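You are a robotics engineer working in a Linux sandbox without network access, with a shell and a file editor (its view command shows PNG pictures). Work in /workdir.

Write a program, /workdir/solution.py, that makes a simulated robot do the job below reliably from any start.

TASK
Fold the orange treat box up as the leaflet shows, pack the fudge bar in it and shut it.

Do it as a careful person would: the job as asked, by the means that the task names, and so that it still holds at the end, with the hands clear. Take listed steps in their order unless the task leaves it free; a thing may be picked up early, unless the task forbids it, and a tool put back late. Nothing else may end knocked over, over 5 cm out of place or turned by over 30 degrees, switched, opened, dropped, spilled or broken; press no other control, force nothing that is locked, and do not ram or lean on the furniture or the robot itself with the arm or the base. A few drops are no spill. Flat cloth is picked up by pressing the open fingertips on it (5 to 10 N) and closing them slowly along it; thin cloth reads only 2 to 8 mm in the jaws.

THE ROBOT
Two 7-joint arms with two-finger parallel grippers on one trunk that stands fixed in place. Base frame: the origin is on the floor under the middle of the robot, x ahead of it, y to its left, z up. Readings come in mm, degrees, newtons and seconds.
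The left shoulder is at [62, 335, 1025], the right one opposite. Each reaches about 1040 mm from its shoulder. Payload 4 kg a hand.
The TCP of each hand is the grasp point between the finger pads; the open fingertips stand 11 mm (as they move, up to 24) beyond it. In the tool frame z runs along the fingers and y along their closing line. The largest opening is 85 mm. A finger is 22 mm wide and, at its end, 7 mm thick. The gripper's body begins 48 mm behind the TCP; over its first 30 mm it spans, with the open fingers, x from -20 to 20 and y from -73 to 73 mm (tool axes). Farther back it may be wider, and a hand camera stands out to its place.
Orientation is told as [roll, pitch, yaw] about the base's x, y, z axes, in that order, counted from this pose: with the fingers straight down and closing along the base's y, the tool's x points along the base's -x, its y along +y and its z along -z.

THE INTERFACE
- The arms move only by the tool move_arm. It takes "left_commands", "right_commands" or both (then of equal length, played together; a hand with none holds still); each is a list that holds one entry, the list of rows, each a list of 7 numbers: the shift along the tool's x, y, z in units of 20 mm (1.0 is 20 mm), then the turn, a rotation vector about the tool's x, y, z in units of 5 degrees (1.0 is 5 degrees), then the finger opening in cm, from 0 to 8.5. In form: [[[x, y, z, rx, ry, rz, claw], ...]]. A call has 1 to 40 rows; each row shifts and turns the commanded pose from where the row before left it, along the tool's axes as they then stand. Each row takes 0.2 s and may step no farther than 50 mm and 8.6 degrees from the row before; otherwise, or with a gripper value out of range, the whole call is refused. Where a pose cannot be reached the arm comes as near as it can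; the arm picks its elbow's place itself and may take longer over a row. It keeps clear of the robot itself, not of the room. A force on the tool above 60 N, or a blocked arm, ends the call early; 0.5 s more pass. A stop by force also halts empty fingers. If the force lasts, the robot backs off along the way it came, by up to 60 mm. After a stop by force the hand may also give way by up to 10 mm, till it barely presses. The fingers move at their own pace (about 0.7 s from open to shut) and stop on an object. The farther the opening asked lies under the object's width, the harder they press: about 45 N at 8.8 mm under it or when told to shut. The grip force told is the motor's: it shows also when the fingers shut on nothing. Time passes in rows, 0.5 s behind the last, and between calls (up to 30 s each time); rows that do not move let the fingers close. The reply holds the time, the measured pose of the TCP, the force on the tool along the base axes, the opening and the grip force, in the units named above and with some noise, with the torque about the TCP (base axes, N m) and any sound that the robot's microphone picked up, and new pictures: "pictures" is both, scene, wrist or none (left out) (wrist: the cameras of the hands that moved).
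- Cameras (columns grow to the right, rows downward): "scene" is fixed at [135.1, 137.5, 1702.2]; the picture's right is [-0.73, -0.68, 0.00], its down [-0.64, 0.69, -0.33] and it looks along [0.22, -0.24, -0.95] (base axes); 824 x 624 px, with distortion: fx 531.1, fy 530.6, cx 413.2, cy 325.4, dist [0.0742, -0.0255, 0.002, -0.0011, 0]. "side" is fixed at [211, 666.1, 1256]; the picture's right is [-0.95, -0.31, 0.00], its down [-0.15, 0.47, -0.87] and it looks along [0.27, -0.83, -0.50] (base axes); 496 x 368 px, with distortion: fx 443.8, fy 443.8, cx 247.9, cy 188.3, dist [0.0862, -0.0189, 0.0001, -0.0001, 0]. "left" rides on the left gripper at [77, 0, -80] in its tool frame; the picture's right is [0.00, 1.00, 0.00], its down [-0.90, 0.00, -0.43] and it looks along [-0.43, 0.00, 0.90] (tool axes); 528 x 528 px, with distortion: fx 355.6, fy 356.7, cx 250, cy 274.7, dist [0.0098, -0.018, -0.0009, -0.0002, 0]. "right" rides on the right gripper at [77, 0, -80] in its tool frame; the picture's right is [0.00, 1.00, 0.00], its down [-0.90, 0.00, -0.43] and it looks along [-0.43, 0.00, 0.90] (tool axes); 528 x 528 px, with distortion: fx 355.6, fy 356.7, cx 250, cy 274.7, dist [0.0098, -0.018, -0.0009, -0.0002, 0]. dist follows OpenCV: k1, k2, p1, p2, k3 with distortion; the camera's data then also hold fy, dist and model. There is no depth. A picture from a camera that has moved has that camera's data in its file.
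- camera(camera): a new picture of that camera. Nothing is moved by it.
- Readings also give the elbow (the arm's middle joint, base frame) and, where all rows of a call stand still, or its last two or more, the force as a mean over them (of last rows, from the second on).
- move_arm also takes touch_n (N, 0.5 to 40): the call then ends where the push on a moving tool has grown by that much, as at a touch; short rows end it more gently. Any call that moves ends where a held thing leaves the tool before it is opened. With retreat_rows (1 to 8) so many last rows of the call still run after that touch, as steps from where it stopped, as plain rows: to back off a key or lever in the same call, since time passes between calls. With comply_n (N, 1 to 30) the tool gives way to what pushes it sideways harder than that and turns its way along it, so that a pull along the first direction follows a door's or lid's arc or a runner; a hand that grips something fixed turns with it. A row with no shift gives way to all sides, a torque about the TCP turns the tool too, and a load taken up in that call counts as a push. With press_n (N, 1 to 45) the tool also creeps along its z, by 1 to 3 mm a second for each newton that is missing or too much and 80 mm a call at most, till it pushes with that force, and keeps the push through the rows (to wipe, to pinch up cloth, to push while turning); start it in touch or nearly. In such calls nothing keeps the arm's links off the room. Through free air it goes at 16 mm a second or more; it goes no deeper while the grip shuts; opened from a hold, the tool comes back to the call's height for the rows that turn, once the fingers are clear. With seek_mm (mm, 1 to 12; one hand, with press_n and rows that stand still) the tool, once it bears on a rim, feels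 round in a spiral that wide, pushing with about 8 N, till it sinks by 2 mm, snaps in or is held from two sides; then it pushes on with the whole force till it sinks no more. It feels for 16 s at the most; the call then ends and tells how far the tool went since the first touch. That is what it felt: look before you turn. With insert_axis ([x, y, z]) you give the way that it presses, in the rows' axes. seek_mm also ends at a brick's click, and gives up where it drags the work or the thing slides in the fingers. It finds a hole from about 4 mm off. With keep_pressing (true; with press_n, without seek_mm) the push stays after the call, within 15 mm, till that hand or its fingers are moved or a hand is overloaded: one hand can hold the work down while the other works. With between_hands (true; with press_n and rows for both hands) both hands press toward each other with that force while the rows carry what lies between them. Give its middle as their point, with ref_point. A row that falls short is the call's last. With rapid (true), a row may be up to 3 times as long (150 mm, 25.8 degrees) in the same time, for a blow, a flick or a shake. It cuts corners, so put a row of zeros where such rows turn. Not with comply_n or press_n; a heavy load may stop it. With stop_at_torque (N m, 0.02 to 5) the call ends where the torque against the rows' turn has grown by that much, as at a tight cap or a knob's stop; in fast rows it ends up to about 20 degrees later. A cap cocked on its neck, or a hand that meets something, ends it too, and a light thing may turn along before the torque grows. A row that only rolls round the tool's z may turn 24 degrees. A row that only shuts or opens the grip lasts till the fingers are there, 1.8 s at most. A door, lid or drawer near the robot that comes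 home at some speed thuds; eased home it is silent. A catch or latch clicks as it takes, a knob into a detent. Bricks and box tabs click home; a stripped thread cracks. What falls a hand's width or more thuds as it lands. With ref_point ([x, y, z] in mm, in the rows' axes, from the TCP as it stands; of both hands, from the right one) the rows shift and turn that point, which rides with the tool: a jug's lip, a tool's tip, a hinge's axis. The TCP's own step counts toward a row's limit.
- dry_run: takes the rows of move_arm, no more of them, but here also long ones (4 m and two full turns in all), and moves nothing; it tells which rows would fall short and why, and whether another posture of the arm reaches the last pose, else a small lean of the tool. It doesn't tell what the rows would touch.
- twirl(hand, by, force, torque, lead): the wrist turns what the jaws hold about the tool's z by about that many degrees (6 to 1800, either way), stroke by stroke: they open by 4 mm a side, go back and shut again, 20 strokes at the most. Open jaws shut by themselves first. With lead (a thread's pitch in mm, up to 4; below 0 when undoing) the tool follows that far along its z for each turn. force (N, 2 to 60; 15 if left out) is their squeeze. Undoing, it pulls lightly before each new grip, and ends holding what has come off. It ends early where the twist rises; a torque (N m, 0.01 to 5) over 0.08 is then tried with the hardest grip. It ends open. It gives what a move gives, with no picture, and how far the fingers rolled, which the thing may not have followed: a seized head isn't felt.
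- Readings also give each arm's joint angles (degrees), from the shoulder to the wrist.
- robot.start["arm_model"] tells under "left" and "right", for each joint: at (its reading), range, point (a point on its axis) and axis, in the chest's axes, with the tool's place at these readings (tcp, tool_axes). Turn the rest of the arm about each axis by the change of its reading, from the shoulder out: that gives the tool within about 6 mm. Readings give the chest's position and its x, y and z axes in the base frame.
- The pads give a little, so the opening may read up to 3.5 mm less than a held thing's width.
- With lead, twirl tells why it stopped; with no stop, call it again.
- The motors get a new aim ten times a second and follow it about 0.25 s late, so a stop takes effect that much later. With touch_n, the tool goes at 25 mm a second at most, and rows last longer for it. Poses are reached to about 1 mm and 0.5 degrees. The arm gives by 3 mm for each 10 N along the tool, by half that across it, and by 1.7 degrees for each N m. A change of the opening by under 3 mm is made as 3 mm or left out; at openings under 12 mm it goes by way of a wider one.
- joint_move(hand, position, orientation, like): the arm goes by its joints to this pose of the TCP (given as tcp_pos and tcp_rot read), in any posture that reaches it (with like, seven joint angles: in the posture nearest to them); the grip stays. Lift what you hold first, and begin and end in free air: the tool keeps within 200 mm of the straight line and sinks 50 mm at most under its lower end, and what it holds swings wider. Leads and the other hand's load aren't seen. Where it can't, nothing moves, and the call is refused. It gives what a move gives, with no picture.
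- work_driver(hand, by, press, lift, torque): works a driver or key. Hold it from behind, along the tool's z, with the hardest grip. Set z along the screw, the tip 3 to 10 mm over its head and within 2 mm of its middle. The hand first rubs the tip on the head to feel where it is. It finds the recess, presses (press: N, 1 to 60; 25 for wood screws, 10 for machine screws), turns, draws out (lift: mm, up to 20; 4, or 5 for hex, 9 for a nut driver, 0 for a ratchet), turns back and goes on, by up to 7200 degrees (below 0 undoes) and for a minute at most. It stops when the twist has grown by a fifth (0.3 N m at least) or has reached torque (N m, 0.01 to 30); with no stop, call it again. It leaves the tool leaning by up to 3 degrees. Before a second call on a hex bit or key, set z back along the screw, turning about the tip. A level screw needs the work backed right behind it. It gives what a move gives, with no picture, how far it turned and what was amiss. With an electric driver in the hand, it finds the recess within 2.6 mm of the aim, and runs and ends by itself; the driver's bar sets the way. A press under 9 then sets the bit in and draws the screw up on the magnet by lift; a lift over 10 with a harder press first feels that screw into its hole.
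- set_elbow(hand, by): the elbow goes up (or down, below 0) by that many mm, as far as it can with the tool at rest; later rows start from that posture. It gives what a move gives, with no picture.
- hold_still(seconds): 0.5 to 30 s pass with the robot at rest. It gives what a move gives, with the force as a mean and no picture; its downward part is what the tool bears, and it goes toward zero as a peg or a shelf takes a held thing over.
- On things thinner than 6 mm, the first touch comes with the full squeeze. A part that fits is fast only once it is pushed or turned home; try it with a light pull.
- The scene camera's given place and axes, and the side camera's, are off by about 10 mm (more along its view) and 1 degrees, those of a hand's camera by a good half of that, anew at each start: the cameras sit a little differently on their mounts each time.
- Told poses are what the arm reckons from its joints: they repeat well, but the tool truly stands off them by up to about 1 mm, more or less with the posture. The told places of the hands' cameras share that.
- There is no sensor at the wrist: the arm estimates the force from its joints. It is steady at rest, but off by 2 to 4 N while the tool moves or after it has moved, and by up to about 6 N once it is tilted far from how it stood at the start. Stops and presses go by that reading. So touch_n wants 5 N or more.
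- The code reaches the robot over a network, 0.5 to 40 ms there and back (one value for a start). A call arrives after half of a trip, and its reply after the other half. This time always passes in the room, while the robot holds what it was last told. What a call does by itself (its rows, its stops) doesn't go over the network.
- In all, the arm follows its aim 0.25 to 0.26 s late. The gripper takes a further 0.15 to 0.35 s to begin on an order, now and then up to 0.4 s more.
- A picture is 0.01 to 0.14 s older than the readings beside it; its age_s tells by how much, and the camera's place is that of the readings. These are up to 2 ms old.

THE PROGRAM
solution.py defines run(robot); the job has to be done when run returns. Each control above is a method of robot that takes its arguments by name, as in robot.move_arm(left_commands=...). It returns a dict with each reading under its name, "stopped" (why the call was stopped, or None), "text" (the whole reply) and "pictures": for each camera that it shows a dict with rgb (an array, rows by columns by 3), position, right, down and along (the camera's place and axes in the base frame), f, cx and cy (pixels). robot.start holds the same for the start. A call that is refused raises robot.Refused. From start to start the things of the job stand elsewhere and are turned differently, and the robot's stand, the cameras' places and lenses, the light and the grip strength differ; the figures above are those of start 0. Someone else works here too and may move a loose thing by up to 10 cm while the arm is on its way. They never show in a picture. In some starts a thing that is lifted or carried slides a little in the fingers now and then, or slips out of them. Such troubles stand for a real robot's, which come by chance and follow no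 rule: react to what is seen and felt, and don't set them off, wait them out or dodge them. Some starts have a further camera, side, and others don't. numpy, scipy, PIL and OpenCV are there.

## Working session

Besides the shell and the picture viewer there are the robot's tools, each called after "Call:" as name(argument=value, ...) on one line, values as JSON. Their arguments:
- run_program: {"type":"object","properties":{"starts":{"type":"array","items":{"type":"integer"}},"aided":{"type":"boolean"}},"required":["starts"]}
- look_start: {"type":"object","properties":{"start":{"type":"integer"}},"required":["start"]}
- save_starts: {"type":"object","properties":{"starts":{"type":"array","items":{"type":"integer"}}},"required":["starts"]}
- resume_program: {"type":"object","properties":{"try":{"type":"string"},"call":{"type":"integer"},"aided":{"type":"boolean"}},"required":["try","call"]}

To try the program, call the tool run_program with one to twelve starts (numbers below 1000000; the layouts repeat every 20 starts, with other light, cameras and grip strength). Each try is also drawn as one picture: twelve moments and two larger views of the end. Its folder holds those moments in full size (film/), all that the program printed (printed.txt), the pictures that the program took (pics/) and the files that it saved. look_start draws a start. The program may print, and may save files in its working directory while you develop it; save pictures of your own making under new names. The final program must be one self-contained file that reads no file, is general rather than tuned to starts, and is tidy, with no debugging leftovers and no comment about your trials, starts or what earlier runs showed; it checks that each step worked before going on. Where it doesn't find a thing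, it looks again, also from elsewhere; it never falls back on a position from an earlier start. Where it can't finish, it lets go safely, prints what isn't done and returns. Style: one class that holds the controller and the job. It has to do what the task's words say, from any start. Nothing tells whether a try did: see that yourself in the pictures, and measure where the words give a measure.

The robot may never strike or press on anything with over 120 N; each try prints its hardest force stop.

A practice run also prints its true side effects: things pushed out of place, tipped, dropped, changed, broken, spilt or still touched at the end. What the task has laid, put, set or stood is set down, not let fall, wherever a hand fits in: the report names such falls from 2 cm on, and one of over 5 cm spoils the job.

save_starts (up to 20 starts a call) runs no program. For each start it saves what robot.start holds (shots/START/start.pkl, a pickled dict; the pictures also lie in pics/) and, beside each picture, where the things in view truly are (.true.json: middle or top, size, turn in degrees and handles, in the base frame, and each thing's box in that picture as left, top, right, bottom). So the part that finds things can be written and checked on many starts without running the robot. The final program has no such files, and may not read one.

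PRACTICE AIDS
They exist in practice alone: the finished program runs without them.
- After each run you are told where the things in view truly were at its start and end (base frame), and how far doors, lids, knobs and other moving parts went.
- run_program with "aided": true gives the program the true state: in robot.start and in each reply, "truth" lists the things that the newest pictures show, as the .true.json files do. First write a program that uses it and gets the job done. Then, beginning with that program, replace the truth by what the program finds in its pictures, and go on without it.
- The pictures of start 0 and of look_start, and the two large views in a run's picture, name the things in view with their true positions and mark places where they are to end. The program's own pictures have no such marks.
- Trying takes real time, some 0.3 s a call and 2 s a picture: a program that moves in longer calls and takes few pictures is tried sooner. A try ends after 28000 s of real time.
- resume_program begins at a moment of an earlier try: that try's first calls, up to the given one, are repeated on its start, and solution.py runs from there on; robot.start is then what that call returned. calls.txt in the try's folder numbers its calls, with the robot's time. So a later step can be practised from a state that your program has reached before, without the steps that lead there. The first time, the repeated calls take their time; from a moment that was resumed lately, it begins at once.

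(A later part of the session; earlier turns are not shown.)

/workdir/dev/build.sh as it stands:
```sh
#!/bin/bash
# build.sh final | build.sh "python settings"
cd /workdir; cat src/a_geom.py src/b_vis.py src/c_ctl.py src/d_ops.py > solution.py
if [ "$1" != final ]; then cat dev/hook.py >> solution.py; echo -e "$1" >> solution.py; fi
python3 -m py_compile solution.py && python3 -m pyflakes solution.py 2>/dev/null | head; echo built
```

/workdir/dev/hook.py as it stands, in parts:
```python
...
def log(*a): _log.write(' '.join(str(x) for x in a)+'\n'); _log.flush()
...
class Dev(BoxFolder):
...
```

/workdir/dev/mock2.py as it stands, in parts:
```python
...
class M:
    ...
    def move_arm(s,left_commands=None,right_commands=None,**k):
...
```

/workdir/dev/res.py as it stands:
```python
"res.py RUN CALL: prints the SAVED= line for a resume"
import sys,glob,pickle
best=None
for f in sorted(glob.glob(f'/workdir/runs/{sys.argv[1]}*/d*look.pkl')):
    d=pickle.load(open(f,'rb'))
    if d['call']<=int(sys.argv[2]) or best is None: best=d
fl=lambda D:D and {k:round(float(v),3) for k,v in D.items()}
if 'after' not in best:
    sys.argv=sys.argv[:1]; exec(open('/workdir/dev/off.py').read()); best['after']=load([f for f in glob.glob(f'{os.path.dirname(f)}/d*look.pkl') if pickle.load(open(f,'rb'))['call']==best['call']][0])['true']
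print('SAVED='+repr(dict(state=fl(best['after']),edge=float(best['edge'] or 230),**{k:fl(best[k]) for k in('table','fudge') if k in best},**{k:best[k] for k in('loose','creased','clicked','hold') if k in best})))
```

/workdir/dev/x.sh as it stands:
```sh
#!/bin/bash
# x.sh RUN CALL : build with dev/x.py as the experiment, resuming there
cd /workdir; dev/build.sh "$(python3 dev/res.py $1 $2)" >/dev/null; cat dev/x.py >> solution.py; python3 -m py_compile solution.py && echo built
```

Call:
run_program(starts=[8,9,10,11,12,13], aided=true)

```text
start 8: the program ran to its end; ended at 946 s after 367 calls; force stops 0; side effects: none; picture: runs/053_start8/film.png
truly, at the start (base frame, mm): orange treat box middle [435.0, -151.0, 741.0], turned 148.0 degrees; fudge bar middle [403.0, 123.0, 751.0], turned 153.0 degrees; orange treat box inside top [433.0, -155.0, 743.0], turned 148.0 degrees; orange treat box left lid wing middle [433.0, -332.0, 741.0], turned to 0.0 degrees (shut 90.0, open 0.0); orange treat box left back ear middle [485.0, -273.0, 741.0], turned to 0.0 degrees (shut 90.0, open 0.0); orange treat box left inner wall middle [577.0, -241.0, 741.0], turned to 0.0 degrees (shut 90.0, open 0.0); orange treat box left wall top middle [554.0, -226.0, 741.0], turned to 0.0 degrees (shut 90.0, open 0.0); orange treat box left outer wall middle [530.0, -212.0, 741.0], turned to -0.0 degrees (shut 90.0, open 0.0); orange treat box right front ear middle [384.0, -30.0, 741.0], turned to -0.0 degrees (shut 90.0, open 0.0); orange treat box lid middle [353.0, -280.0, 741.0], turned to -0.0 degrees (shut 90.0, open 0.0); orange treat box front wall middle [476.0, -86.0, 741.0], turned to 0.0 degrees (shut 90.0, open 0.0); orange treat box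 back wall middle [394.0, -216.0, 741.0], turned to -0.0 degrees (shut 90.0, open 0.0); orange treat box tuck flap middle [315.0, -341.0, 741.0], turned to -0.0 degrees (shut 90.0, open 0.0); orange treat box right outer wall middle [339.0, -91.0, 741.0], turned to -0.0 degrees (shut 90.0, open 0.0); orange treat box right wall top middle [316.0, -76.0, 741.0], turned to -0.0 degrees (shut 90.0, open 0.0); orange treat box left front ear middle [566.0, -145.0, 741.0], turned to -0.0 degrees (shut 90.0, open 0.0)
truly, at the end (base frame, mm): orange treat box middle [491.0, -3.0, 741.0], turned -91.0 degrees; fudge bar middle [482.0, -3.0, 754.0], turned 89.0 degrees; orange treat box inside top [495.0, -3.0, 743.0], turned -91.0 degrees; orange treat box back wall middle [543.0, -4.0, 766.0], turned to 91.1 degrees (shut 90.0, open 0.0); orange treat box lid middle [491.0, -3.0, 788.0], turned to 91.5 degrees (shut 90.0, open 0.0); orange treat box left wall top middle [492.0, 83.0, 791.0], turned to 89.6 degrees (shut 90.0, open 0.0); orange treat box left back ear middle [521.0, 82.0, 764.0], turned to 89.4 degrees (shut 90.0, open 0.0); orange treat box left lid wing middle [492.0, 75.0, 771.0], turned to 88.6 degrees (shut 90.0, open 0.0); orange treat box left inner wall middle [492.0, 79.0, 767.0], turned to 89.6 degrees (shut 90.0, open 0.0); orange treat box right wall top middle [489.0, -88.0, 791.0], turned to 88.4 degrees (shut 90.0, open 0.0); orange treat box left outer wall middle [492.0, 86.0, 766.0], turned to 89.4 degrees (shut 90.0, open 0.0); orange treat box right back ear middle [518.0, -88.0, 764.0], turned to 89.4 degrees (shut 90.0, open 0.0); orange treat box right lid wing middle [489.0, -80.0, 771.0], turned to 88.6 degrees (shut 90.0, open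 0.0); orange treat box right inner wall middle [489.0, -84.0, 767.0], turned to 90.8 degrees (shut 90.0, open 0.0); orange treat box left front ear middle [462.0, 83.0, 765.0], turned to 89.4 degrees (shut 90.0, open 0.0); orange treat box right outer wall middle [489.0, -91.0, 766.0], turned to 89.4 degrees (shut 90.0, open 0.0)
truly, parts that move: orange treat box left lid wing turns from 90 (shut) to 0 (open) degrees: 0 at the start, -0.4 to 95 on the way, 88.6 at the end; orange treat box left back ear turns from 90 (shut) to 0 (open) degrees: 0 at the start, -1.3 to 163.8 on the way, 89.4 at the end; orange treat box left inner wall turns from 90 (shut) to 0 (open) degrees: 0 at the start, 0 to 110.1 on the way, 89.6 at the end; orange treat box left wall top turns from 90 (shut) to 0 (open) degrees: 0 at the start, -2.8 to 90.7 on the way, 89.6 at the end; orange treat box left outer wall turns from 90 (shut) to 0 (open) degrees: -0 at the start, -0.1 to 91 on the way, 89.4 at the end; orange treat box right front ear turns from 90 (shut) to 0 (open) degrees: -0 at the start, -4.3 to 172 on the way, 89.4 at the end; orange treat box lid turns from 90 (shut) to 0 (open) degrees: -0 at the start, -1 to 91.5 on the way, 91.5 at the end; orange treat box front wall turns from 90 (shut) to 0 (open) degrees: 0 at the start, 0 to 137.2 on the way, 89.3 at the end
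The box is folded, packed and shut.

start 9: the program ran to its end; ended at 991 s after 400 calls; force stops 0; side effects: fudge bar broken; picture: runs/053_start9/film.png
truly, at the start (base frame, mm): orange treat box middle [502.0, -31.0, 741.0], turned -20.0 degrees; fudge bar middle [432.0, 211.0, 751.0], turned -139.0 degrees; orange treat box inside top [504.0, -27.0, 743.0], turned -20.0 degrees; orange treat box left lid wing middle [466.0, 146.0, 741.0], turned to 0.0 degrees (shut 90.0, open 0.0); orange treat box right front ear middle [577.0, -139.0, 741.0], turned to -0.0 degrees (shut 90.0, open 0.0); orange treat box front wall middle [476.0, -103.0, 741.0], turned to 0.0 degrees (shut 90.0, open 0.0); orange treat box tuck flap middle [580.0, 179.0, 741.0], turned to -0.0 degrees (shut 90.0, open 0.0); orange treat box lid middle [555.0, 112.0, 741.0], turned to -0.0 degrees (shut 90.0, open 0.0); orange treat box right outer wall middle [608.0, -70.0, 741.0], turned to -0.0 degrees (shut 90.0, open 0.0); orange treat box right wall top middle [635.0, -79.0, 741.0], turned to 0.0 degrees (shut 90.0, open 0.0); orange treat box left back ear middle [427.0, 77.0, 741.0], turned to 0.0 degrees (shut 90.0, open 0.0); orange treat box right inner wall middle [660.0, -89.0, 741.0], turned to 0.0 degrees (shut 90.0, open 0.0); orange treat box back wall middle [529.0, 41.0, 741.0], turned to -0.0 degrees (shut 90.0, open 0.0); orange treat box left front ear middle [375.0, -65.0, 741.0], turned to -0.0 degrees (shut 90.0, open 0.0); orange treat box right lid wing middle [644.0, 81.0, 741.0], turned to 0.0 degrees (shut 90.0, open 0.0); orange treat box right back ear middle [629.0, 3.0, 741.0], turned to 0.0 degrees (shut 90.0, open 0.0)
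truly, at the end (base frame, mm): orange treat box middle [510.0, -122.0, 787.0], turned -34.0 degrees; fudge bar middle [315.0, 279.0, 751.0], turned 89.0 degrees; orange treat box inside top [512.0, -119.0, 784.0], turned -34.0 degrees; orange treat box front wall middle [504.0, -131.0, 851.0], turned to 69.9 degrees (shut 90.0, open 0.0); orange treat box left front ear middle [439.0, -67.0, 836.0], turned to 78.8 degrees (shut 90.0, open 0.0); orange treat box right front ear middle [585.0, -165.0, 836.0], turned to 86.3 degrees (shut 90.0, open 0.0); orange treat box left inner wall middle [424.0, -7.0, 815.0], turned to 20.4 degrees (shut 90.0, open 0.0); orange treat box right inner wall middle [619.0, -136.0, 815.0], turned to 71.3 degrees (shut 90.0, open 0.0); orange treat box right outer wall middle [605.0, -165.0, 797.0], turned to 51.6 degrees (shut 90.0, open 0.0); orange treat box left outer wall middle [425.0, -52.0, 793.0], turned to 30.6 degrees (shut 90.0, open 0.0); orange treat box right wall top middle [629.0, -158.0, 808.0], turned to 30.0 degrees (shut 90.0, open 0.0); orange treat box left wall top middle [414.0, -28.0, 801.0], turned to 34.5 degrees (shut 90.0, open 0.0); orange treat box left back ear middle [465.0, -32.0, 764.0], turned to 83.0 degrees (shut 90.0, open 0.0); orange treat box right back ear middle [610.0, -129.0, 764.0], turned to 84.4 degrees (shut 90.0, open 0.0); orange treat box left lid wing middle [503.0, 37.0, 742.0], turned to 1.4 degrees (shut 90.0, open 0.0); orange treat box back wall middle [538.0, -79.0, 742.0], turned to 60.0 degrees (shut 90.0, open 0.0)
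truly, parts that move: orange treat box left lid wing turns from 90 (shut) to 0 (open) degrees: 0 at the start, -0.3 to 1.5 on the way, 1.4 at the end; orange treat box right front ear turns from 90 (shut) to 0 (open) degrees: -0 at the start, -5.3 to 172 on the way, 86.3 at the end; orange treat box front wall turns from 90 (shut) to 0 (open) degrees: 0 at the start, 0 to 137.8 on the way, 69.9 at the end; orange treat box tuck flap turns from 90 (shut) to 0 (open) degrees: -0 at the start, -0 to 2.7 on the way, 1.3 at the end; orange treat box lid turns from 90 (shut) to 0 (open) degrees: -0 at the start, -1.2 to 11.2 on the way, -0 at the end; orange treat box right outer wall turns from 90 (shut) to 0 (open) degrees: -0 at the start, -0 to 90.6 on the way, 51.6 at the end; orange treat box right wall top turns from 90 (shut) to 0 (open) degrees: 0 at the start, -2.3 to 59.9 on the way, 30 at the end; orange treat box left back ear turns from 90 (shut) to 0 (open) degrees: 0 at the start, -1.3 to 165.7 on the way, 83 at the end
While sliding the box: the box is not where it was seen.
While setting the fudge bar aside: a finger has landed on the fudge bar.
While turning the blank: the box is not where it was seen.
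While turning the blank: the box is not where it was seen.
While sliding the box: the box is not where it was seen.
Not done: sliding the box and what follows it (it has not worked in 5 tries).

start 10: the program ran to its end; ended at 935 s after 374 calls; force stops 0; side effects: none; picture: runs/053_start10/film.png
truly, at the start (base frame, mm): orange treat box middle [423.0, -167.0, 741.0], turned -113.0 degrees; fudge bar middle [473.0, 133.0, 751.0], turned -99.0 degrees; orange treat box inside top [427.0, -169.0, 743.0], turned -113.0 degrees; orange treat box left inner wall middle [490.0, -13.0, 741.0], turned to 0.0 degrees (shut 90.0, open 0.0); orange treat box right back ear middle [450.0, -296.0, 741.0], turned to 0.0 degrees (shut 90.0, open 0.0); orange treat box left wall top middle [479.0, -38.0, 741.0], turned to 0.0 degrees (shut 90.0, open 0.0); orange treat box right lid wing middle [527.0, -315.0, 741.0], turned to 0.0 degrees (shut 90.0, open 0.0); orange treat box right outer wall middle [378.0, -271.0, 741.0], turned to -0.0 degrees (shut 90.0, open 0.0); orange treat box back wall middle [494.0, -198.0, 741.0], turned to -0.0 degrees (shut 90.0, open 0.0); orange treat box right wall top middle [367.0, -297.0, 741.0], turned to 0.0 degrees (shut 90.0, open 0.0); orange treat box left outer wall middle [468.0, -64.0, 741.0], turned to -0.0 degrees (shut 90.0, open 0.0); orange treat box lid middle [563.0, -228.0, 741.0], turned to -0.0 degrees (shut 90.0, open 0.0); orange treat box right inner wall middle [356.0, -322.0, 741.0], turned to 0.0 degrees (shut 90.0, open 0.0); orange treat box left back ear middle [536.0, -99.0, 741.0], turned to 0.0 degrees (shut 90.0, open 0.0); orange treat box left front ear middle [397.0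, -39.0, 741.0], turned to -0.0 degrees (shut 90.0, open 0.0); orange treat box right front ear middle [311.0, -236.0, 741.0], turned to -0.0 degrees (shut 90.0, open 0.0)
truly, at the end (base frame, mm): orange treat box middle [492.0, 2.0, 741.0], turned -90.0 degrees; fudge bar middle [483.0, 1.0, 754.0], turned -90.0 degrees; orange treat box inside top [496.0, 2.0, 743.0], turned -90.0 degrees; orange treat box back wall middle [544.0, 2.0, 766.0], turned to 91.1 degrees (shut 90.0, open 0.0); orange treat box lid middle [493.0, 2.0, 788.0], turned to 91.5 degrees (shut 90.0, open 0.0); orange treat box left wall top middle [493.0, 88.0, 791.0], turned to 88.3 degrees (shut 90.0, open 0.0); orange treat box left back ear middle [522.0, 87.0, 764.0], turned to 89.4 degrees (shut 90.0, open 0.0); orange treat box left lid wing middle [493.0, 80.0, 771.0], turned to 88.6 degrees (shut 90.0, open 0.0); orange treat box left inner wall middle [493.0, 84.0, 767.0], turned to 90.9 degrees (shut 90.0, open 0.0); orange treat box right wall top middle [492.0, -83.0, 791.0], turned to 87.0 degrees (shut 90.0, open 0.0); orange treat box left outer wall middle [493.0, 91.0, 766.0], turned to 89.4 degrees (shut 90.0, open 0.0); orange treat box right back ear middle [522.0, -83.0, 764.0], turned to 89.4 degrees (shut 90.0, open 0.0); orange treat box right lid wing middle [493.0, -75.0, 771.0], turned to 88.6 degrees (shut 90.0, open 0.0); orange treat box right inner wall middle [492.0, -79.0, 767.0], turned to 92.2 degrees (shut 90.0, open 0.0); orange treat box left front ear middle [462.0, 87.0, 765.0], turned to 89.4 degrees (shut 90.0, open 0.0); orange treat box right outer wall middle [492.0, -86.0, 766.0], turned to 89.4 degrees (shut 90.0, open 0.0)
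truly, parts that move: orange treat box left inner wall turns from 90 (shut) to 0 (open) degrees: 0 at the start, 0 to 109.6 on the way, 90.9 at the end; orange treat box right back ear turns from 90 (shut) to 0 (open) degrees: 0 at the start, -1 to 164.6 on the way, 89.4 at the end; orange treat box left wall top turns from 90 (shut) to 0 (open) degrees: 0 at the start, -3 to 89.5 on the way, 88.3 at the end; orange treat box right lid wing turns from 90 (shut) to 0 (open) degrees: 0 at the start, 0 to 94.6 on the way, 88.6 at the end; orange treat box right outer wall turns from 90 (shut) to 0 (open) degrees: -0 at the start, -0.1 to 90.5 on the way, 89.4 at the end; orange treat box back wall turns from 90 (shut) to 0 (open) degrees: -0 at the start, -0 to 135.3 on the way, 91.1 at the end; orange treat box right wall top turns from 90 (shut) to 0 (open) degrees: 0 at the start, -3.2 to 87.8 on the way, 87 at the end; orange treat box left outer wall turns from 90 (shut) to 0 (open) degrees: -0 at the start, -0.1 to 90.5 on the way, 89.4 at the end
While setting the fudge bar aside: the fudge bar is not in the fingers.
The box is folded, packed and shut.

start 11: the program ran to its end; ended at 805 s after 314 calls; force stops 0; side effects: fudge bar was dropped, not set down; fudge bar was let fall 6 cm into its place; picture: runs/053_start11/film.png
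truly, at the start (base frame, mm): orange treat box middle [528.0, -183.0, 741.0], turned 20.0 degrees; fudge bar middle [494.0, 157.0, 751.0], turned -50.0 degrees; orange treat box inside top [527.0, -179.0, 743.0], turned 20.0 degrees; orange treat box tuck flap middle [453.0, 29.0, 741.0], turned to -0.0 degrees (shut 90.0, open 0.0); orange treat box left front ear middle [452.0, -290.0, 741.0], turned to -0.0 degrees (shut 90.0, open 0.0); orange treat box right lid wing middle [566.0, -6.0, 741.0], turned to 0.0 degrees (shut 90.0, open 0.0); orange treat box front wall middle [554.0, -255.0, 741.0], turned to 0.0 degrees (shut 90.0, open 0.0); orange treat box lid middle [477.0, -39.0, 741.0], turned to -0.0 degrees (shut 90.0, open 0.0); orange treat box left outer wall middle [422.0, -221.0, 741.0], turned to -0.0 degrees (shut 90.0, open 0.0); orange treat box left wall top middle [396.0, -230.0, 741.0], turned to 0.0 degrees (shut 90.0, open 0.0); orange treat box left inner wall middle [370.0, -239.0, 741.0], turned to 0.0 degrees (shut 90.0, open 0.0); orange treat box right back ear middle [604.0, -75.0, 741.0], turned to 0.0 degrees (shut 90.0, open 0.0); orange treat box right front ear middle [655.0, -218.0, 741.0], turned to -0.0 degrees (shut 90.0, open 0.0); orange treat box back wall middle [502.0, -110.0, 741.0], turned to -0.0 degrees (shut 90.0, open 0.0); orange treat box left lid wing middle [388.0, -70.0, 741.0], turned to 0.0 degrees (shut 90.0, open 0.0); orange treat box left back ear middle [402.0, -147.0, 741.0], turned to 0.0 degrees (shut 90.0, open 0.0)
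truly, at the end (base frame, mm): orange treat box middle [423.0, -291.0, 741.0], turned -25.0 degrees; fudge bar middle [433.0, -161.0, 751.0], turned -55.0 degrees; orange treat box inside top [424.0, -287.0, 743.0], turned -25.0 degrees; orange treat box left lid wing middle [357.0, -207.0, 843.0], turned to 0.7 degrees (shut 90.0, open 0.0); orange treat box lid middle [443.0, -246.0, 841.0], turned to 1.5 degrees (shut 90.0, open 0.0); orange treat box tuck flap middle [442.0, -249.0, 913.0], turned to 1.2 degrees (shut 90.0, open 0.0); orange treat box back wall middle [444.0, -243.0, 766.0], turned to 91.0 degrees (shut 90.0, open 0.0); orange treat box left back ear middle [357.0, -228.0, 764.0], turned to 89.4 degrees (shut 90.0, open 0.0); orange treat box left wall top middle [345.0, -255.0, 791.0], turned to 86.7 degrees (shut 90.0, open 0.0); orange treat box right lid wing middle [529.0, -285.0, 843.0], turned to 0.2 degrees (shut 90.0, open 0.0); orange treat box left inner wall middle [349.0, -257.0, 767.0], turned to 92.4 degrees (shut 90.0, open 0.0); orange treat box left outer wall middle [342.0, -254.0, 766.0], turned to 89.4 degrees (shut 90.0, open 0.0); orange treat box left front ear middle [333.0, -282.0, 764.0], turned to 89.4 degrees (shut 90.0, open 0.0); orange treat box right back ear middle [512.0, -299.0, 764.0], turned to 89.4 degrees (shut 90.0, open 0.0); orange treat box right wall top middle [500.0, -326.0, 790.0], turned to 91.2 degrees (shut 90.0, open 0.0); orange treat box right inner wall middle [497.0, -324.0, 766.0], turned to 87.9 degrees (shut 90.0, open 0.0)
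truly, parts that move: orange treat box tuck flap turns from 90 (shut) to 0 (open) degrees: -0 at the start, -0 to 2.7 on the way, 1.2 at the end; orange treat box left front ear turns from 90 (shut) to 0 (open) degrees: -0 at the start, -3.7 to 172 on the way, 89.4 at the end; orange treat box right lid wing turns from 90 (shut) to 0 (open) degrees: 0 at the start, 0 to 0.2 on the way, 0.2 at the end; orange treat box front wall turns from 90 (shut) to 0 (open) degrees: 0 at the start, 0 to 136.9 on the way, 90.6 at the end; orange treat box lid turns from 90 (shut) to 0 (open) degrees: -0 at the start, -1 to 11.2 on the way, 1.5 at the end; orange treat box left outer wall turns from 90 (shut) to 0 (open) degrees: -0 at the start, -0.1 to 90.5 on the way, 89.4 at the end; orange treat box left wall top turns from 90 (shut) to 0 (open) degrees: 0 at the start, -2.5 to 91.3 on the way, 86.7 at the end; orange treat box left inner wall turns from 90 (shut) to 0 (open) degrees: 0 at the start, 0 to 110.3 on the way, 92.4 at the end
While packing the fudge bar: a pose is out of reach.
Not done: packing the fudge bar and what follows it (a pose is out of reach).

start 12: the program ran to its end; ended at 959 s after 365 calls; force stops 0; side effects: none; picture: runs/053_start12/film.png
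truly, at the start (base frame, mm): orange treat box middle [522.0, -157.0, 741.0], turned 160.0 degrees; fudge bar middle [377.0, 115.0, 751.0], turned -16.0 degrees; orange treat box inside top [521.0, -161.0, 743.0], turned 160.0 degrees; orange treat box lid middle [471.0, -301.0, 741.0], turned to -0.0 degrees (shut 90.0, open 0.0); orange treat box tuck flap middle [446.0, -368.0, 741.0], turned to -0.0 degrees (shut 90.0, open 0.0); orange treat box right lid wing middle [381.0, -270.0, 741.0], turned to 0.0 degrees (shut 90.0, open 0.0); orange treat box back wall middle [496.0, -230.0, 741.0], turned to -0.0 degrees (shut 90.0, open 0.0); orange treat box right front ear middle [446.0, -50.0, 741.0], turned to -0.0 degrees (shut 90.0, open 0.0); orange treat box left lid wing middle [559.0, -334.0, 741.0], turned to 0.0 degrees (shut 90.0, open 0.0); orange treat box right back ear middle [395.0, -192.0, 741.0], turned to 0.0 degrees (shut 90.0, open 0.0); orange treat box left back ear middle [598.0, -265.0, 741.0], turned to 0.0 degrees (shut 90.0, open 0.0); orange treat box front wall middle [548.0, -85.0, 741.0], turned to 0.0 degrees (shut 90.0, open 0.0); orange treat box right wall top middle [389.0, -110.0, 741.0], turned to 0.0 degrees (shut 90.0, open 0.0); orange treat box right inner wall middle [364.0, -100.0, 741.0], turned to 0.0 degrees (shut 90.0, open 0.0); orange treat box right outer wall middle [416.0, -119.0, 741.0], turned to -0.0 degrees (shut 90.0, open 0.0); orange treat box left outer wall middle [628.0, -195.0, 741.0], turned to -0.0 degrees (shut 90.0, open 0.0)
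truly, at the end (base frame, mm): orange treat box middle [494.0, 5.0, 741.0], turned -90.0 degrees; fudge bar middle [485.0, 4.0, 754.0], turned -90.0 degrees; orange treat box inside top [498.0, 5.0, 743.0], turned -90.0 degrees; orange treat box back wall middle [546.0, 5.0, 766.0], turned to 91.1 degrees (shut 90.0, open 0.0); orange treat box lid middle [495.0, 5.0, 788.0], turned to 91.5 degrees (shut 90.0, open 0.0); orange treat box left wall top middle [494.0, 90.0, 791.0], turned to 87.9 degrees (shut 90.0, open 0.0); orange treat box left back ear middle [524.0, 90.0, 764.0], turned to 89.4 degrees (shut 90.0, open 0.0); orange treat box left lid wing middle [494.0, 82.0, 771.0], turned to 88.6 degrees (shut 90.0, open 0.0); orange treat box left inner wall middle [494.0, 86.0, 767.0], turned to 91.2 degrees (shut 90.0, open 0.0); orange treat box right wall top middle [494.0, -80.0, 791.0], turned to 88.9 degrees (shut 90.0, open 0.0); orange treat box left outer wall middle [494.0, 93.0, 766.0], turned to 89.4 degrees (shut 90.0, open 0.0); orange treat box right back ear middle [523.0, -80.0, 764.0], turned to 89.4 degrees (shut 90.0, open 0.0); orange treat box right lid wing middle [494.0, -73.0, 771.0], turned to 88.6 degrees (shut 90.0, open 0.0); orange treat box right inner wall middle [494.0, -77.0, 767.0], turned to 90.3 degrees (shut 90.0, open 0.0); orange treat box left front ear middle [464.0, 90.0, 765.0], turned to 89.4 degrees (shut 90.0, open 0.0); orange treat box right outer wall middle [494.0, -84.0, 766.0], turned to 89.4 degrees (shut 90.0, open 0.0)
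truly, parts that move: orange treat box lid turns from 90 (shut) to 0 (open) degrees: -0 at the start, -1.4 to 91.5 on the way, 91.5 at the end; orange treat box tuck flap turns from 90 (shut) to 0 (open) degrees: -0 at the start, -0 to 110.4 on the way, 87.9 at the end; orange treat box right lid wing turns from 90 (shut) to 0 (open) degrees: 0 at the start, 0 to 94.4 on the way, 88.6 at the end; orange treat box back wall turns from 90 (shut) to 0 (open) degrees: -0 at the start, -0 to 135.3 on the way, 91.1 at the end; orange treat box right front ear turns from 90 (shut) to 0 (open) degrees: -0 at the start, -3.7 to 172 on the way, 89.4 at the end; orange treat box left lid wing turns from 90 (shut) to 0 (open) degrees: 0 at the start, -0.5 to 95.4 on the way, 88.6 at the end; orange treat box right back ear turns from 90 (shut) to 0 (open) degrees: 0 at the start, -1 to 166.2 on the way, 89.4 at the end; orange treat box left back ear turns from 90 (shut) to 0 (open) degrees: 0 at the start, -1.3 to 164.3 on the way, 89.4 at the end
The box is folded, packed and shut.

start 13: the program ran to its end; ended at 979 s after 392 calls; force stops 0; side effects: none; picture: runs/053_start13/film.png
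truly, at the start (base frame, mm): orange treat box middle [379.0, -68.0, 741.0], turned -106.0 degrees; fudge bar middle [404.0, 180.0, 751.0], turned 131.0 degrees; orange treat box inside top [383.0, -69.0, 743.0], turned -106.0 degrees; orange treat box right lid wing middle [502.0, -201.0, 741.0], turned to 0.0 degrees (shut 90.0, open 0.0); orange treat box lid middle [526.0, -110.0, 741.0], turned to -0.0 degrees (shut 90.0, open 0.0); orange treat box right back ear middle [423.0, -192.0, 741.0], turned to 0.0 degrees (shut 90.0, open 0.0); orange treat box tuck flap middle [595.0, -129.0, 741.0], turned to -0.0 degrees (shut 90.0, open 0.0); orange treat box back wall middle [454.0, -89.0, 741.0], turned to -0.0 degrees (shut 90.0, open 0.0); orange treat box right outer wall middle [349.0, -177.0, 741.0], turned to -0.0 degrees (shut 90.0, open 0.0); orange treat box left lid wing middle [553.0, -19.0, 741.0], turned to 0.0 degrees (shut 90.0, open 0.0); orange treat box right wall top middle [341.0, -203.0, 741.0], turned to 0.0 degrees (shut 90.0, open 0.0); orange treat box right inner wall middle [334.0, -230.0, 741.0], turned to 0.0 degrees (shut 90.0, open 0.0); orange treat box left back ear middle [482.0, 15.0, 741.0], turned to 0.0 degrees (shut 90.0, open 0.0); box leaflet middle [805.0, -103.0, 873.0], turned -94.0 degrees; orange treat box left inner wall middle [425.0, 94.0, 741.0], turned to 0.0 degrees (shut 90.0, open 0.0); orange treat box right front ear middle [277.0, -151.0, 741.0], turned to -0.0 degrees (shut 90.0, open 0.0)
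truly, at the end (base frame, mm): orange treat box middle [485.0, 3.0, 741.0], turned -91.0 degrees; fudge bar middle [380.0, 216.0, 751.0], turned 90.0 degrees; orange treat box inside top [489.0, 3.0, 743.0], turned -91.0 degrees; orange treat box right lid wing middle [574.0, -94.0, 835.0], turned to 0.3 degrees (shut 90.0, open 0.0); orange treat box left lid wing middle [578.0, 95.0, 835.0], turned to -1.2 degrees (shut 90.0, open 0.0); orange treat box tuck flap middle [603.0, 0.0, 900.0], turned to 1.2 degrees (shut 90.0, open 0.0); orange treat box right inner wall middle [482.0, -99.0, 796.0], turned to 64.0 degrees (shut 90.0, open 0.0); orange treat box left inner wall middle [488.0, 143.0, 794.0], turned to 30.4 degrees (shut 90.0, open 0.0); orange treat box right wall top middle [482.0, -119.0, 781.0], turned to 38.8 degrees (shut 90.0, open 0.0); orange treat box lid middle [575.0, 1.0, 834.0], turned to -0.9 degrees (shut 90.0, open 0.0); orange treat box left wall top middle [488.0, 136.0, 768.0], turned to 19.8 degrees (shut 90.0, open 0.0); orange treat box right front ear middle [443.0, -82.0, 771.0], turned to 87.9 degrees (shut 90.0, open 0.0); orange treat box left front ear middle [447.0, 89.0, 771.0], turned to 87.8 degrees (shut 90.0, open 0.0); orange treat box right back ear middle [523.0, -83.0, 771.0], turned to 88.9 degrees (shut 90.0, open 0.0); orange treat box left back ear middle [527.0, 88.0, 771.0], turned to 86.2 degrees (shut 90.0, open 0.0); orange treat box right outer wall middle [482.0, -102.0, 760.0], turned to 46.9 degrees (shut 90.0, open 0.0)
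truly, parts that move: orange treat box right lid wing turns from 90 (shut) to 0 (open) degrees: 0 at the start, -3.5 to 0.3 on the way, 0.3 at the end; orange treat box lid turns from 90 (shut) to 0 (open) degrees: -0 at the start, -1.4 to 11.3 on the way, -0.9 at the end; orange treat box right back ear turns from 90 (shut) to 0 (open) degrees: 0 at the start, -1.4 to 169.5 on the way, 88.9 at the end; orange treat box tuck flap turns from 90 (shut) to 0 (open) degrees: -0 at the start, -0 to 2.6 on the way, 1.2 at the end; orange treat box back wall turns from 90 (shut) to 0 (open) degrees: -0 at the start, -0 to 135.5 on the way, 92 at the end; orange treat box right outer wall turns from 90 (shut) to 0 (open) degrees: -0 at the start, -0.1 to 99.7 on the way, 46.9 at the end; orange treat box left lid wing turns from 90 (shut) to 0 (open) degrees: 0 at the start, -1.2 to 0.1 on the way, -1.2 at the end; orange treat box right wall top turns from 90 (shut) to 0 (open) degrees: 0 at the start, -10.9 to 105 on the way, 38.8 at the end
While locking the right wall: the inner wall has not rolled over.
Not done: locking the right wall and what follows it (it has not worked in 5 tries).
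```

```bash
cd /workdir; dev/L "" 053_start9 200 | tail -n +2 | grep -vE "^ fudge (true|est)" | tail -32
```

```text
LOOK 108 t262 [raising the front wall] TRUE 368 -71 -90 t0 F=69 ERR [0.6 0.5 0. ] q0.98
LOOK 123 t312 [raising the back wall] TRUE 368 -71 -90 t0 B=65 ERR [0.9 0.8 0.3] q0.98
LOOK 134 t339 [sliding the box] TRUE 487 -2 -90 t0 B=56 ERR [ 0.8 1. -0.5] q0.90
LOOK 152 t384 [folding the right ears in] TRUE 488 -2 -90 t0 F=56 B=48 rfe=88 rbe=85 ERR [ 0.8 0.5 -0.5] q0.93
LOOK 170 t425 [folding the left ears in] TRUE 490 -2 -91 t0 F=54 lfe=88 lbe=84 ERR [ 1. 0.5 -0.2] q0.95
LOOK 185 t464 [curling the right wall] TRUE 490 -2 -91 t0 rI=47 ERR [ 1. 0.6 -0.2] q0.95
LOOK 204 t515 [creasing the right wall] TRUE 492 13 -92 t0 rO=27 rT=18 rI=31 ERR [ 0.7 0.6 -0.2] rT+23 rI-22 q0.93
LOOK 219 t553 [curling the left wall] TRUE 495 24 -93 t0 ERR [1. 0.6 0.1] rT+21 rI-20 q0.90
LOOK 243 t596 [setting the fudge bar aside] TRUE 495 24 -93 t0 ERR [0.6 0.7 0.1] rT+23 rI-22 q0.93
LOOK 254 t621 [sliding the box] TRUE 488 0 -90 t0 F=69 B=53 ERR [1. 0.1 0.4] rT+21 rI-21 q0.92
LOOK 269 t660 [curling the left wall] TRUE 491 12 -90 t0 ERR [ 0.9 0.5 -0.5] rT+16 rI-15 q0.93
LOOK 284 t698 [curling the left wall] TRUE 491 12 -90 t0 lI=47 rI=26 ERR [ 1.2 0.4 -0.6] rT+11 rI-11 q0.94
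LOOK 302 t749 [creasing the left wall] TRUE 491 12 -91 t0 lO=30 lT=45 lI=20 ERR [0.7 0.7 0.3] q0.94
LOOK 323 t803 [locking the right wall] TRUE 499 -123 -76 t50 B=63 lfe=79 lO=40 rO=51 rT=29 rI=72 ERR [ 45.1 23.8 -15.8] F-13 B-61 lfe-22 lbe-53 lO+62 rfe-25 rbe-12 rO-21 rT-50 rI-36 q0.14
 HOVER misfit 0.28 [500.0, -125.0, 781.0]
PRINT While sliding the box: the box is not where it was seen.
LOOK 332 t828 [sliding the box] TRUE 505 -124 -77 t49 ERR [ 50.2 26.1 -20.8] F-36 B-63 lfe-19 lbe-58 lO+73 lw+47 rfe-31 rbe+35 rI-53 rw+74 q0.20
PRINT While setting the fudge bar aside: a finger has landed on the fudge bar.
LOOK 348 t862 [setting the fudge bar aside] TRUE 505 -124 -77 t49 ERR [ 53.6 26.5 -21.5] F-47 B-63 lid-6 lfe-14 lbe-48 lO+72 lw+45 rfe-36 rbe+33 rI-62 rw+56 q0.22
 HOVER misfit 0.24 [500.0, -125.0, 781.0]
PRINT While turning the blank: the box is not where it was seen.
LOOK 359 t885 [turning the blank] TRUE 505 -124 -77 t49 ERR [ 51.7 25.2 -21. ] F-40 B-63 lid-6 lfe-20 lbe-60 lO+69 lw+47 rfe-35 rbe+36 rI-67 rw+55 q0.22
LOOK 370 t916 [turning the blank] TRUE 338 -88 -64 t58 B=58 lI=29 ERR [ 66.6 78.1 -32.6] F-53 B-63 lid+104 tk+29 lfe+12 lbe+43 lO+91 lw+110 rfe-29 rbe-101 rO-23 rT-17 rI-67 rw-24 q0.15
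 HOVER misfit 0.34 [338.0, -88.0, 786.0]
PRINT While turning the blank: the box is not where it was seen.
LOOK 381 t940 [turning the blank] TRUE 338 -88 -64 t58 ERR [ 67. 78.6 -33.2] F-33 B-64 lid+105 tk+19 lfe+34 lbe+39 lO+90 lw+111 rfe-53 rbe-101 rO-29 rI-67 rw-28 q0.18
LOOK 391 t969 [sliding the box] TRUE 510 -122 -34 t60 lO=31 lT=34 lI=20 ERR [ -5.1 101.7 -48.5] F-6 B-65 lid-26 tk+127 lfe+60 lbe+33 lO+113 lw+128 rbe-79 rO+17 rT-41 rI-66 rw+22 q0.15
 HOVER misfit 0.36 [510.0, -122.0, 787.0]
PRINT While sliding the box: the box is not where it was seen.
LOOK 400 t991 [sliding the box] TRUE 510 -122 -34 t60 ERR [ -4.6 102.1 -49.6] F-8 B-65 lid-29 tk+124 lfe+62 lbe+35 lO+116 lw+123 rfe-21 rbe-79 rO+20 rT-32 rI-66 rw+25 q0.16
PRINT Not done: sliding the box and what follows it (it has not worked in 5 tries).
END sliding the box 400 calls
```

```bash
cd /workdir; grep -E "fudge|carry" runs/053_start11/log.txt | sed -E 's/ +/ /g' | cut -c1-170 | tail -32; echo; grep -E "fudge|carry" runs/053_start10/log.txt | sed -E 's/ +/ /g' | cut -c1-170 | sed -n 1,28p
```

```text
. 47 park_fudge:22 L | 
LOOK 52 t106 [setting the fudge bar aside] TRUE 528 -183 20 t0 ERR [0.4 0.1 0.4] q0.99
 fudge true [592.0, 216.0, 751.0] -90.0 t 0 est-true [-2. -5. -0.3]
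 fudge true [592.0, 216.0, 751.0] -90.0 t 0 est-true [-1.3 3.7 -7. ]
 fudge true [592.0, 216.0, 751.0] -90.0 t 0 est-true [-2. 4. -7.]
 fudge true [592.0, 216.0, 751.0] -90.0 t 0 est-true [ 0.7 10.7 -22. ]
. 279 pick_fudge:8 L | 
. 280 pick_fudge:10 L | 
. 282 pick_fudge:10 L | 
. 284 pick_fudge:14 L | 
. 285 pick_fudge:15 L | 
. 286 pick_fudge:17 L | 
. 287 pick_fudge:19 L w46/4 | 
. 288 pick_fudge:22 L w46/4 | 
. 289 pack_fudge:5 L w46/4 | 
. 290 pack_fudge:6 L e[6 2 12] F[-1 -2 18] w46/4 | 
. 291 pack_fudge:7 L e[6 2 12] F[-2 -1 20] | 
. 292 pack_fudge:8 L | 
LOOK 297 t775 [packing the fudge bar] TRUE 475 -180 -56 t0 ERR [-0.3 0.9 0.5] q0.55
 fudge true [488.0, -4.0, 751.0] -90.0 t 0 est-true [ 0. -1.3 -1. ]
. 301 pick_fudge:8 L | 
. 302 pick_fudge:10 L | 
. 304 pick_fudge:10 L | 
. 306 pick_fudge:14 L | 
. 307 pick_fudge:15 L | 
. 308 pick_fudge:17 L | 
. 309 pick_fudge:19 L w46/4 | 
. 310 pick_fudge:22 L w46/4 | 
. 311 pack_fudge:5 L w46/4 | left hand out of reach, approached as far as the arm can: row 19 (row 19: the arm would meet the other arm; short by 18.0 mm and 0.0 degrees)
PRINT While packing the fudge bar: a pose is out of reach.
PRINT Not done: packing the fudge bar and what follows it (a pose is out of reach).
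END packing the fudge bar 314 calls

 fudge true [473.0, 133.0, 751.0] -99.0 t 0 est-true [-4.3 -1. 0. ]
LOOK 20 t42 [finding the box and the fudge bar] TRUE 423 -167 -113 t0 ERR [-4.9 -1.4 -0.2] q0.00
 fudge true [473.0, 133.0, 751.0] -99.0 t 0 est-true [0. 4.7 0. ]
. 35 pick_fudge:8 L | 
. 36 pick_fudge:10 L | 
. 38 pick_fudge:10 L | 
 fudge true [471.0, 139.0, 751.0] -99.0 t 0 est-true [ 1. -3.3 0. ]
. 40 pick_fudge:14 L | 
. 41 pick_fudge:15 L | 
. 42 pick_fudge:17 L | 
. 43 pick_fudge:19 L | 
. 44 pick_fudge:19 L | 
. 45 pick_fudge:19 L | 
. 46 pick_fudge:19 L | 
. 47 pick_fudge:22 L | 
PRINT While setting the fudge bar aside: the fudge bar is not in the fingers.
LOOK 53 t114 [setting the fudge bar aside] TRUE 423 -167 -113 t0 ERR [-0.1 -0.2 -0. ] q1.00
 fudge true [456.0, 203.0, 751.0] -98.0 t 0 est-true [0. 5.7 1. ]
. 57 pick_fudge:8 L | 
. 58 pick_fudge:10 L | 
. 60 pick_fudge:10 L | 
. 62 pick_fudge:14 L | 
. 63 pick_fudge:15 L | 
. 64 pick_fudge:17 L | 
. 65 pick_fudge:19 L w46/6 | 
. 66 pick_fudge:22 L w46/6 | 
. 67 park_fudge:20 L w46/6 | 
. 68 park_fudge:21 L w46/6 | 
```

```bash
cd /workdir; grep -E "^\. (19[0-9]|20[0-9]|21[0-4]|26[0-4]|27[5-9]|30[6-9]|31[0-9]) " runs/053_start9/log.txt | grep -E "F\[" | sed -E 's/ +/ /g' | cut -c1-150; echo; dev/L "LOOK|PRINT" 053_start13 170 | sed -n 11,30p;
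```

```text
. 191 crease_side:18 L e[0 1 16] F[-6 -6 32] R | 
. 192 crease_side:19 l e[0 1 16] F[-6 -6 32] R | 
. 193 crease_side:20 l e[0 1 16] F[-6 -5 32] R e[1 0 -2] F[3 1 -4] w3/38 | 
. 194 crease_side:22 l e[0 1 16] F[-6 -5 32] R w3/3 | 
. 196 crease_side:25 L e[0 2 16] F[-7 -5 34] R w3/38 | 
. 196 crease_side:25 l e[0 2 16] F[-7 -5 34] R w3/38 | 
. 197 crease_side:28 l e[4 3 16] F[-1 0 32] R e[-7 0 2] F[-10 1 0] w3/37 | 
. 198 crease_side:29 l e[5 3 16] F[0 0 32] R | 
. 209 curl_side:14 L F[3 3 1] R | 
. 210 curl_side:15 L e[0 0 3] F[-1 0 8] R e[0 1 16] F[7 -9 31] | 
. 211 curl_side:16 L e[-2 0 3] F[-3 1 9] w36/2 r e[0 1 16] F[7 -9 31] | 
. 212 curl_side:17 L r e[0 1 16] F[7 -9 31] | 
. 213 curl_side:18 L r e[0 1 16] F[7 -9 31] | 
. 260 curl_side:15 L e[0 -1 3] F[-3 1 6] w38/1 R e[0 0 16] F[5 -9 32] | 
. 261 curl_side:16 L e[-1 0 3] F[-4 2 7] w35/1 r e[0 0 16] F[6 -9 32] | 
. 262 curl_side:17 L r e[0 0 16] F[5 -9 32] | 
. 263 curl_side:18 L r e[0 0 16] F[5 -9 31] | 
. 275 curl_side:15 L F[1 1 4] R e[0 0 16] F[6 -9 30] | 
. 276 curl_side:16 L e[-8 0 0] F[-14 0 5] w36/7 r e[0 0 16] F[6 -9 30] | 
. 277 curl_side:17 L r e[0 0 16] F[6 -9 30] | 
. 278 curl_side:18 L r e[0 0 16] F[7 -9 30] | 
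. 308 lock_side:25 L F[1 2 5] | 
. 309 lock_side:26 L e[1 1 3] F[-2 1 8] | 
. 310 lock_side:33 l e[1 1 3] F[-2 1 8] R | 
. 311 lock_side:34 l e[1 1 3] F[-2 1 8] R | 
. 312 lock_side:35 l e[1 1 3] F[-2 1 8] R w39/2 | 
. 313 lock_side:36 l e[2 0 3] F[-1 1 8] R w11/21 | 
. 314 lock_side:41 l e[2 0 3] F[-1 1 7] R e[1 1 12] F[6 -4 22] w9/18 | 
. 315 lock_side:42 l e[0 1 3] F[-3 1 8] R e[3 -1 -2] w12/43 | 
. 316 lock_side:44 l e[0 1 2] F[-2 1 7] R w10/43 | 
. 317 lock_side:46 l e[0 1 2] F[-1 1 6] R w9/43 | 
. 318 lock_side:49 L e[0 1 2] F[1 4 5] R F[0 -2 -5] w9/43 | 

LOOK 152 t390 [folding the right ears in] TRUE 489 0 -90 t0 F=55 B=62 rfe=88 rbe=89 ERR [-0.3 0.4 0.2] q0.96
LOOK 170 t432 [folding the left ears in] TRUE 490 0 -90 t0 lfe=88 lbe=86 ERR [-0.1 0.2 -0.2] q0.93
LOOK 185 t469 [curling the right wall] TRUE 490 0 -90 t0 rI=28 ERR [-0.2 0. -0.2] q0.95
LOOK 204 t519 [creasing the right wall] TRUE 490 17 -91 t0 rO=27 rT=17 ERR [-0.1 -0.1 0.1] rT+12 rI-12 q0.94
LOOK 215 t543 [sliding the box] TRUE 486 3 -90 t0 F=69 ERR [-0.1 0.2 0.5] rT+11 q0.94
LOOK 230 t579 [curling the left wall] TRUE 486 3 -90 t0 lI=46 rI=26 ERR [-0.2 -0.1 0.4] rT-17 rI+16 q0.95
LOOK 249 t629 [creasing the left wall] TRUE 488 -11 -89 t0 lO=27 lT=18 lI=31 ERR [-0.2 0.4 0.2] lT+33 lI-29 rT-17 rI+15 q0.95
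PRINT While locking the right wall: the inner wall has not rolled over.
LOOK 267 t677 [locking the right wall] TRUE 488 17 -92 t0 F=74 B=72 rfe=80 rO=50 rT=6 ERR [-0.1 0.6 0.1] F-5 B-5 lT+28 lI-29 rT+20 rI-21 q0.93
LOOK 278 t701 [sliding the box] TRUE 487 1 -90 t0 F=69 B=64 ERR [0.3 0.3 0.2] lT+32 lI-29 rT+22 rI-21 q0.95
LOOK 297 t753 [creasing the right wall] TRUE 491 -6 -89 t0 F=64 rfe=88 rO=33 rT=51 rI=5 ERR [ 0. 0.7 -0.1] lT+32 lI-29 q0.93
LOOK 318 t804 [locking the right wall] TRUE 491 -6 -89 t0 F=88 B=92 rO=90 rT=70 rI=108 ERR [ 0. 0.3 -0.1] F-7 lT+33 lI-29 rfe-10 rT+21 rI-18 q0.95
LOOK 338 t850 [locking the right wall] TRUE 496 9 -84 t0 F=67 B=65 rfe=69 rbe=70 rO=19 rT=19 rI=33 ERR [0.1 0.2 0.3] lT+33 lI-28 rT-21 rI+19 q0.91
LOOK 349 t874 [sliding the box] TRUE 487 1 -90 t0 B=62 rO=16 ERR [-0.6 0.3 0.1] lT+32 lI-28 rT-21 rI+19 q0.93
LOOK 370 t926 [locking the right wall] TRUE 483 2 -92 t0 F=93 B=93 rfe=87 rbe=89 rO=24 rT=38 rI=52 ERR [0.3 0.3 0.6] F-24 B-26 lT+32 lI-28 q0.94
LOOK 392 t979 [locking the right wall] TRUE 485 3 -91 t0 F=88 rO=47 rI=64 ERR [-0.2 -0.1 -0.2] F-19 B-25 lT+32 lI-28 rI+12 q0.95
PRINT Not done: locking the right wall and what follows it (it has not worked in 5 tries).
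```

```bash
cd /workdir; grep -E "(crease_side|lock_side)" runs/053_start13/log.txt | grep -E "F\[" | sed -E 's/ +/ /g' | cut -c1-130 | head -36
```

```text
. 191 crease_side:18 L e[1 1 16] F[-5 -12 32] R | 
. 192 crease_side:19 l e[1 1 16] F[-5 -12 31] R w30/1 | 
. 193 crease_side:20 l e[2 1 16] F[-3 -11 32] R e[3 1 -4] F[2 5 -8] w3/38 | 
. 194 crease_side:22 l e[2 1 16] F[-3 -11 32] R w4/2 | 
. 196 crease_side:25 L e[1 1 16] F[-5 -10 33] R w3/37 | 
. 196 crease_side:25 l e[1 1 16] F[-5 -10 33] R w3/37 | 
. 197 crease_side:28 l e[5 3 16] F[1 -7 31] R e[-8 0 2] F[-12 6 2] w3/38 | 
. 198 crease_side:29 l e[6 3 16] F[1 -6 31] R | 
. 236 crease_side:18 L R e[-1 0 16] F[5 -8 33] | 
. 237 crease_side:19 L r e[-1 0 16] F[5 -8 33] | 
. 238 crease_side:20 L e[-1 0 -2] F[0 1 -8] w3/37 r e[-1 1 16] F[5 -8 32] | 
. 239 crease_side:22 L w3/3 r e[-1 1 16] F[5 -7 32] | 
. 241 crease_side:25 L w3/37 R e[-1 1 16] F[5 -7 35] | 
. 241 crease_side:25 L w3/37 r e[-1 1 16] F[5 -7 35] | 
. 242 crease_side:28 L e[7 0 2] F[13 3 1] w3/38 r e[-4 3 16] F[1 -5 33] | 
. 243 crease_side:29 L r e[-5 3 16] F[0 -5 33] | 
. 250 lock_side:23 L R F[-3 1 3] | 
. 256 lock_side:26 L e[1 2 5] F[3 3 6] | 
. 257 lock_side:33 l e[1 2 5] F[4 3 6] R | 
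. 258 lock_side:34 l e[1 2 5] F[3 2 6] R w38/2 | 
. 259 lock_side:35 l e[1 2 4] F[3 2 5] R e[0 0 6] F[2 -1 13] w39/4 | 
. 260 lock_side:36 l e[1 2 4] F[3 2 4] R e[-2 0 14] F[4 -4 29] w8/3 | 
. 284 crease_side:18 L e[0 0 16] F[-4 -9 33] R | 
. 285 crease_side:19 l e[0 0 16] F[-3 -9 32] R F[-3 0 3] w30/2 | 
. 286 crease_side:20 l e[1 1 18] F[-4 -11 37] R e[3 0 -1] F[5 1 -7] w3/38 | 
. 287 crease_side:22 l e[1 1 16] F[-2 -10 33] R w5/3 | 
. 289 crease_side:25 L e[0 1 16] F[-6 -9 36] R w3/30 | 
. 289 crease_side:25 l e[0 1 16] F[-6 -9 36] R w3/30 | 
. 290 crease_side:28 l e[0 1 16] F[-6 -10 36] R e[7 1 3] F[9 1 8] w3/31 | 
. 291 crease_side:29 l e[1 1 16] F[-6 -9 36] R | 
. 304 lock_side:26 L e[1 3 5] F[2 2 7] | 
. 305 lock_side:33 l e[1 3 5] F[1 2 8] R | 
. 306 lock_side:34 l e[1 3 5] F[1 2 8] R w38/2 | 
. 307 lock_side:35 l e[1 3 5] F[0 2 8] R F[3 1 3] | 
. 308 lock_side:36 l e[1 3 5] F[0 0 8] R e[1 1 2] F[1 1 6] w9/13 | 
. 309 lock_side:41 l e[1 3 5] F[1 0 8] R e[1 2 8] F[2 1 18] w9/14 | 
```

```bash
cd /workdir; for s in 052_start7 053_start8 053_start10 053_start11 053_start12 053_start9 053_start13; do echo -n "$s: "; grep -E "crease_side:(22|25|28)" runs/$s/log.txt | sed -E 's/[lr] e\[[^]]*\] F\[[^]]*\]//; s/^\. [0-9]+ crease_side//; s/ +/ /g; s/\|//' | cut -c1-60 | tr '\n' ';' | cut -c1-330; echo; done; sed -n 193,198p runs/053_start9/calls.txt; sed -n 193,198p runs/053_start8/calls.txt; ls runs/053_start9 | grep -v pkl
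```

```text
052_start7: :22 R w4/2  ;:25 R w3/16  ;:28 R e[3 0 2] F[4 -3 5] w5/17  ;:22 L w4/2  ;:25 L w3/32  ;:28 L e[-1 0 2] F[1 -4 6] w4/32  ;

053_start8: :22 R F[3 -4 -1] w3/2  ;:25 R w3/33  ;:28 R e[1 0 2] w4/33  ;:22 L F[-4 -3 2] w4/2  ;:25 L w3/25  ;:28 L e[-2 0 3] F[-5 -2 5] w4/26  ;

053_start10: :22 R F[2 -2 3] w4/2  ;:25 R w3/22  ;:28 R e[3 0 3] F[5 0 7] w4/23  ;:22 L e[0 0 3] F[-1 0 4]  ;:25 L w3/30  ;:28 L e[-2 0 2] w4/30  ;

053_start11: :22 R w4/2  ;:25 R w3/35  ;:28 R e[1 0 2] F[2 -1 3] w4/35  ;:22 L w3/3  ;:25 L w3/35  ;:28 L w4/35  ;

053_start12: :22 R e[0 0 2] w3/2  ;:25 R w3/19  ;:28 R e[3 0 2] F[6 1 4] w4/19  ;:22 L w8/1  ;:25 L w3/34  ;:28 L e[0 0 3] F[0 -2 6] w4/35  ;

053_start9: :22 R w3/3  ;:25 L e[0 2 16] F[-7 -5 34] R w3/38  ;:25 R w3/38  ;:28 R e[-7 0 2] F[-10 1 0] w3/37  ;:22 L w9/1  ;:25 L w3/31  ;:28 L e[-1 0 2] F[-3 -4 8] w3/32  ;

053_start13: :22 R w4/2  ;:25 L e[1 1 16] F[-5 -10 33] R w3/37  ;:25 R w3/37  ;:28 R e[-8 0 2] F[-12 6 2] w3/38  ;:22 L w3/3  ;:25 L w3/37 R e[-1 1 16] F[5 -7 35]  ;:25 L w3/37  ;:28 L e[7 0 2] F[13 3 1] w3/38  ;:22 R w5/3  ;:25 L e[0 1 16] F[-6 -9 36] R w3/30  ;:25 R w3/30  ;:28 R e[7 1 3] F[9 1 8] w3/31  ;

193 483.3 s move_arm
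194 486.0 s move_arm
195 487.7 s move_arm
196 491.2 s move_arm
197 493.7 s move_arm
198 497.6 s move_arm
193 488.9 s move_arm
194 491.2 s move_arm
195 492.1 s joint_move
196 504.8 s joint_move
197 504.8 s camera
198 504.9 s camera
calls.txt
film
film.png
log.txt
pics
printed.txt
solution.py
```

```bash
cd /workdir; cat > dev/x.py <<'E'
LIVE=True
def work(s):
    def raw(ws):
        r=s.robot.move_arm(right_commands=[[[0,0,0,0,0,0,w/10] for w in ws]]); return f"{r['right_width']}/{r['right_grasp_force']}@{r['time']-s.t0:.1f}"+(' STOP' if r['stopped'] else '')
    for rep in range(2):
      for w in (7,9,11,13,16):
        s.t0=s.spy.t; a=raw([w]*7); b=raw([w]*2); c=raw([w]*6); d=raw([0]*8); log(w,a,b,c,'|',d)
    s.robot.move_arm(right_commands=[[[0,0,0,0,0,0,2]]*6+[[0,0,-1,0,0,0,2]]*5]); raw([0]*8)
    for w in (7,9,11,13,16):
        s.t0=s.spy.t; a=raw([w]*7); b=raw([w]*2); c=raw([w]*6); d=raw([0]*8); log('air',w,a,b,c,'|',d)
    raise SystemExit
Dev.work=work
E
dev/x.sh 053_start9 193
```

```text
built
```

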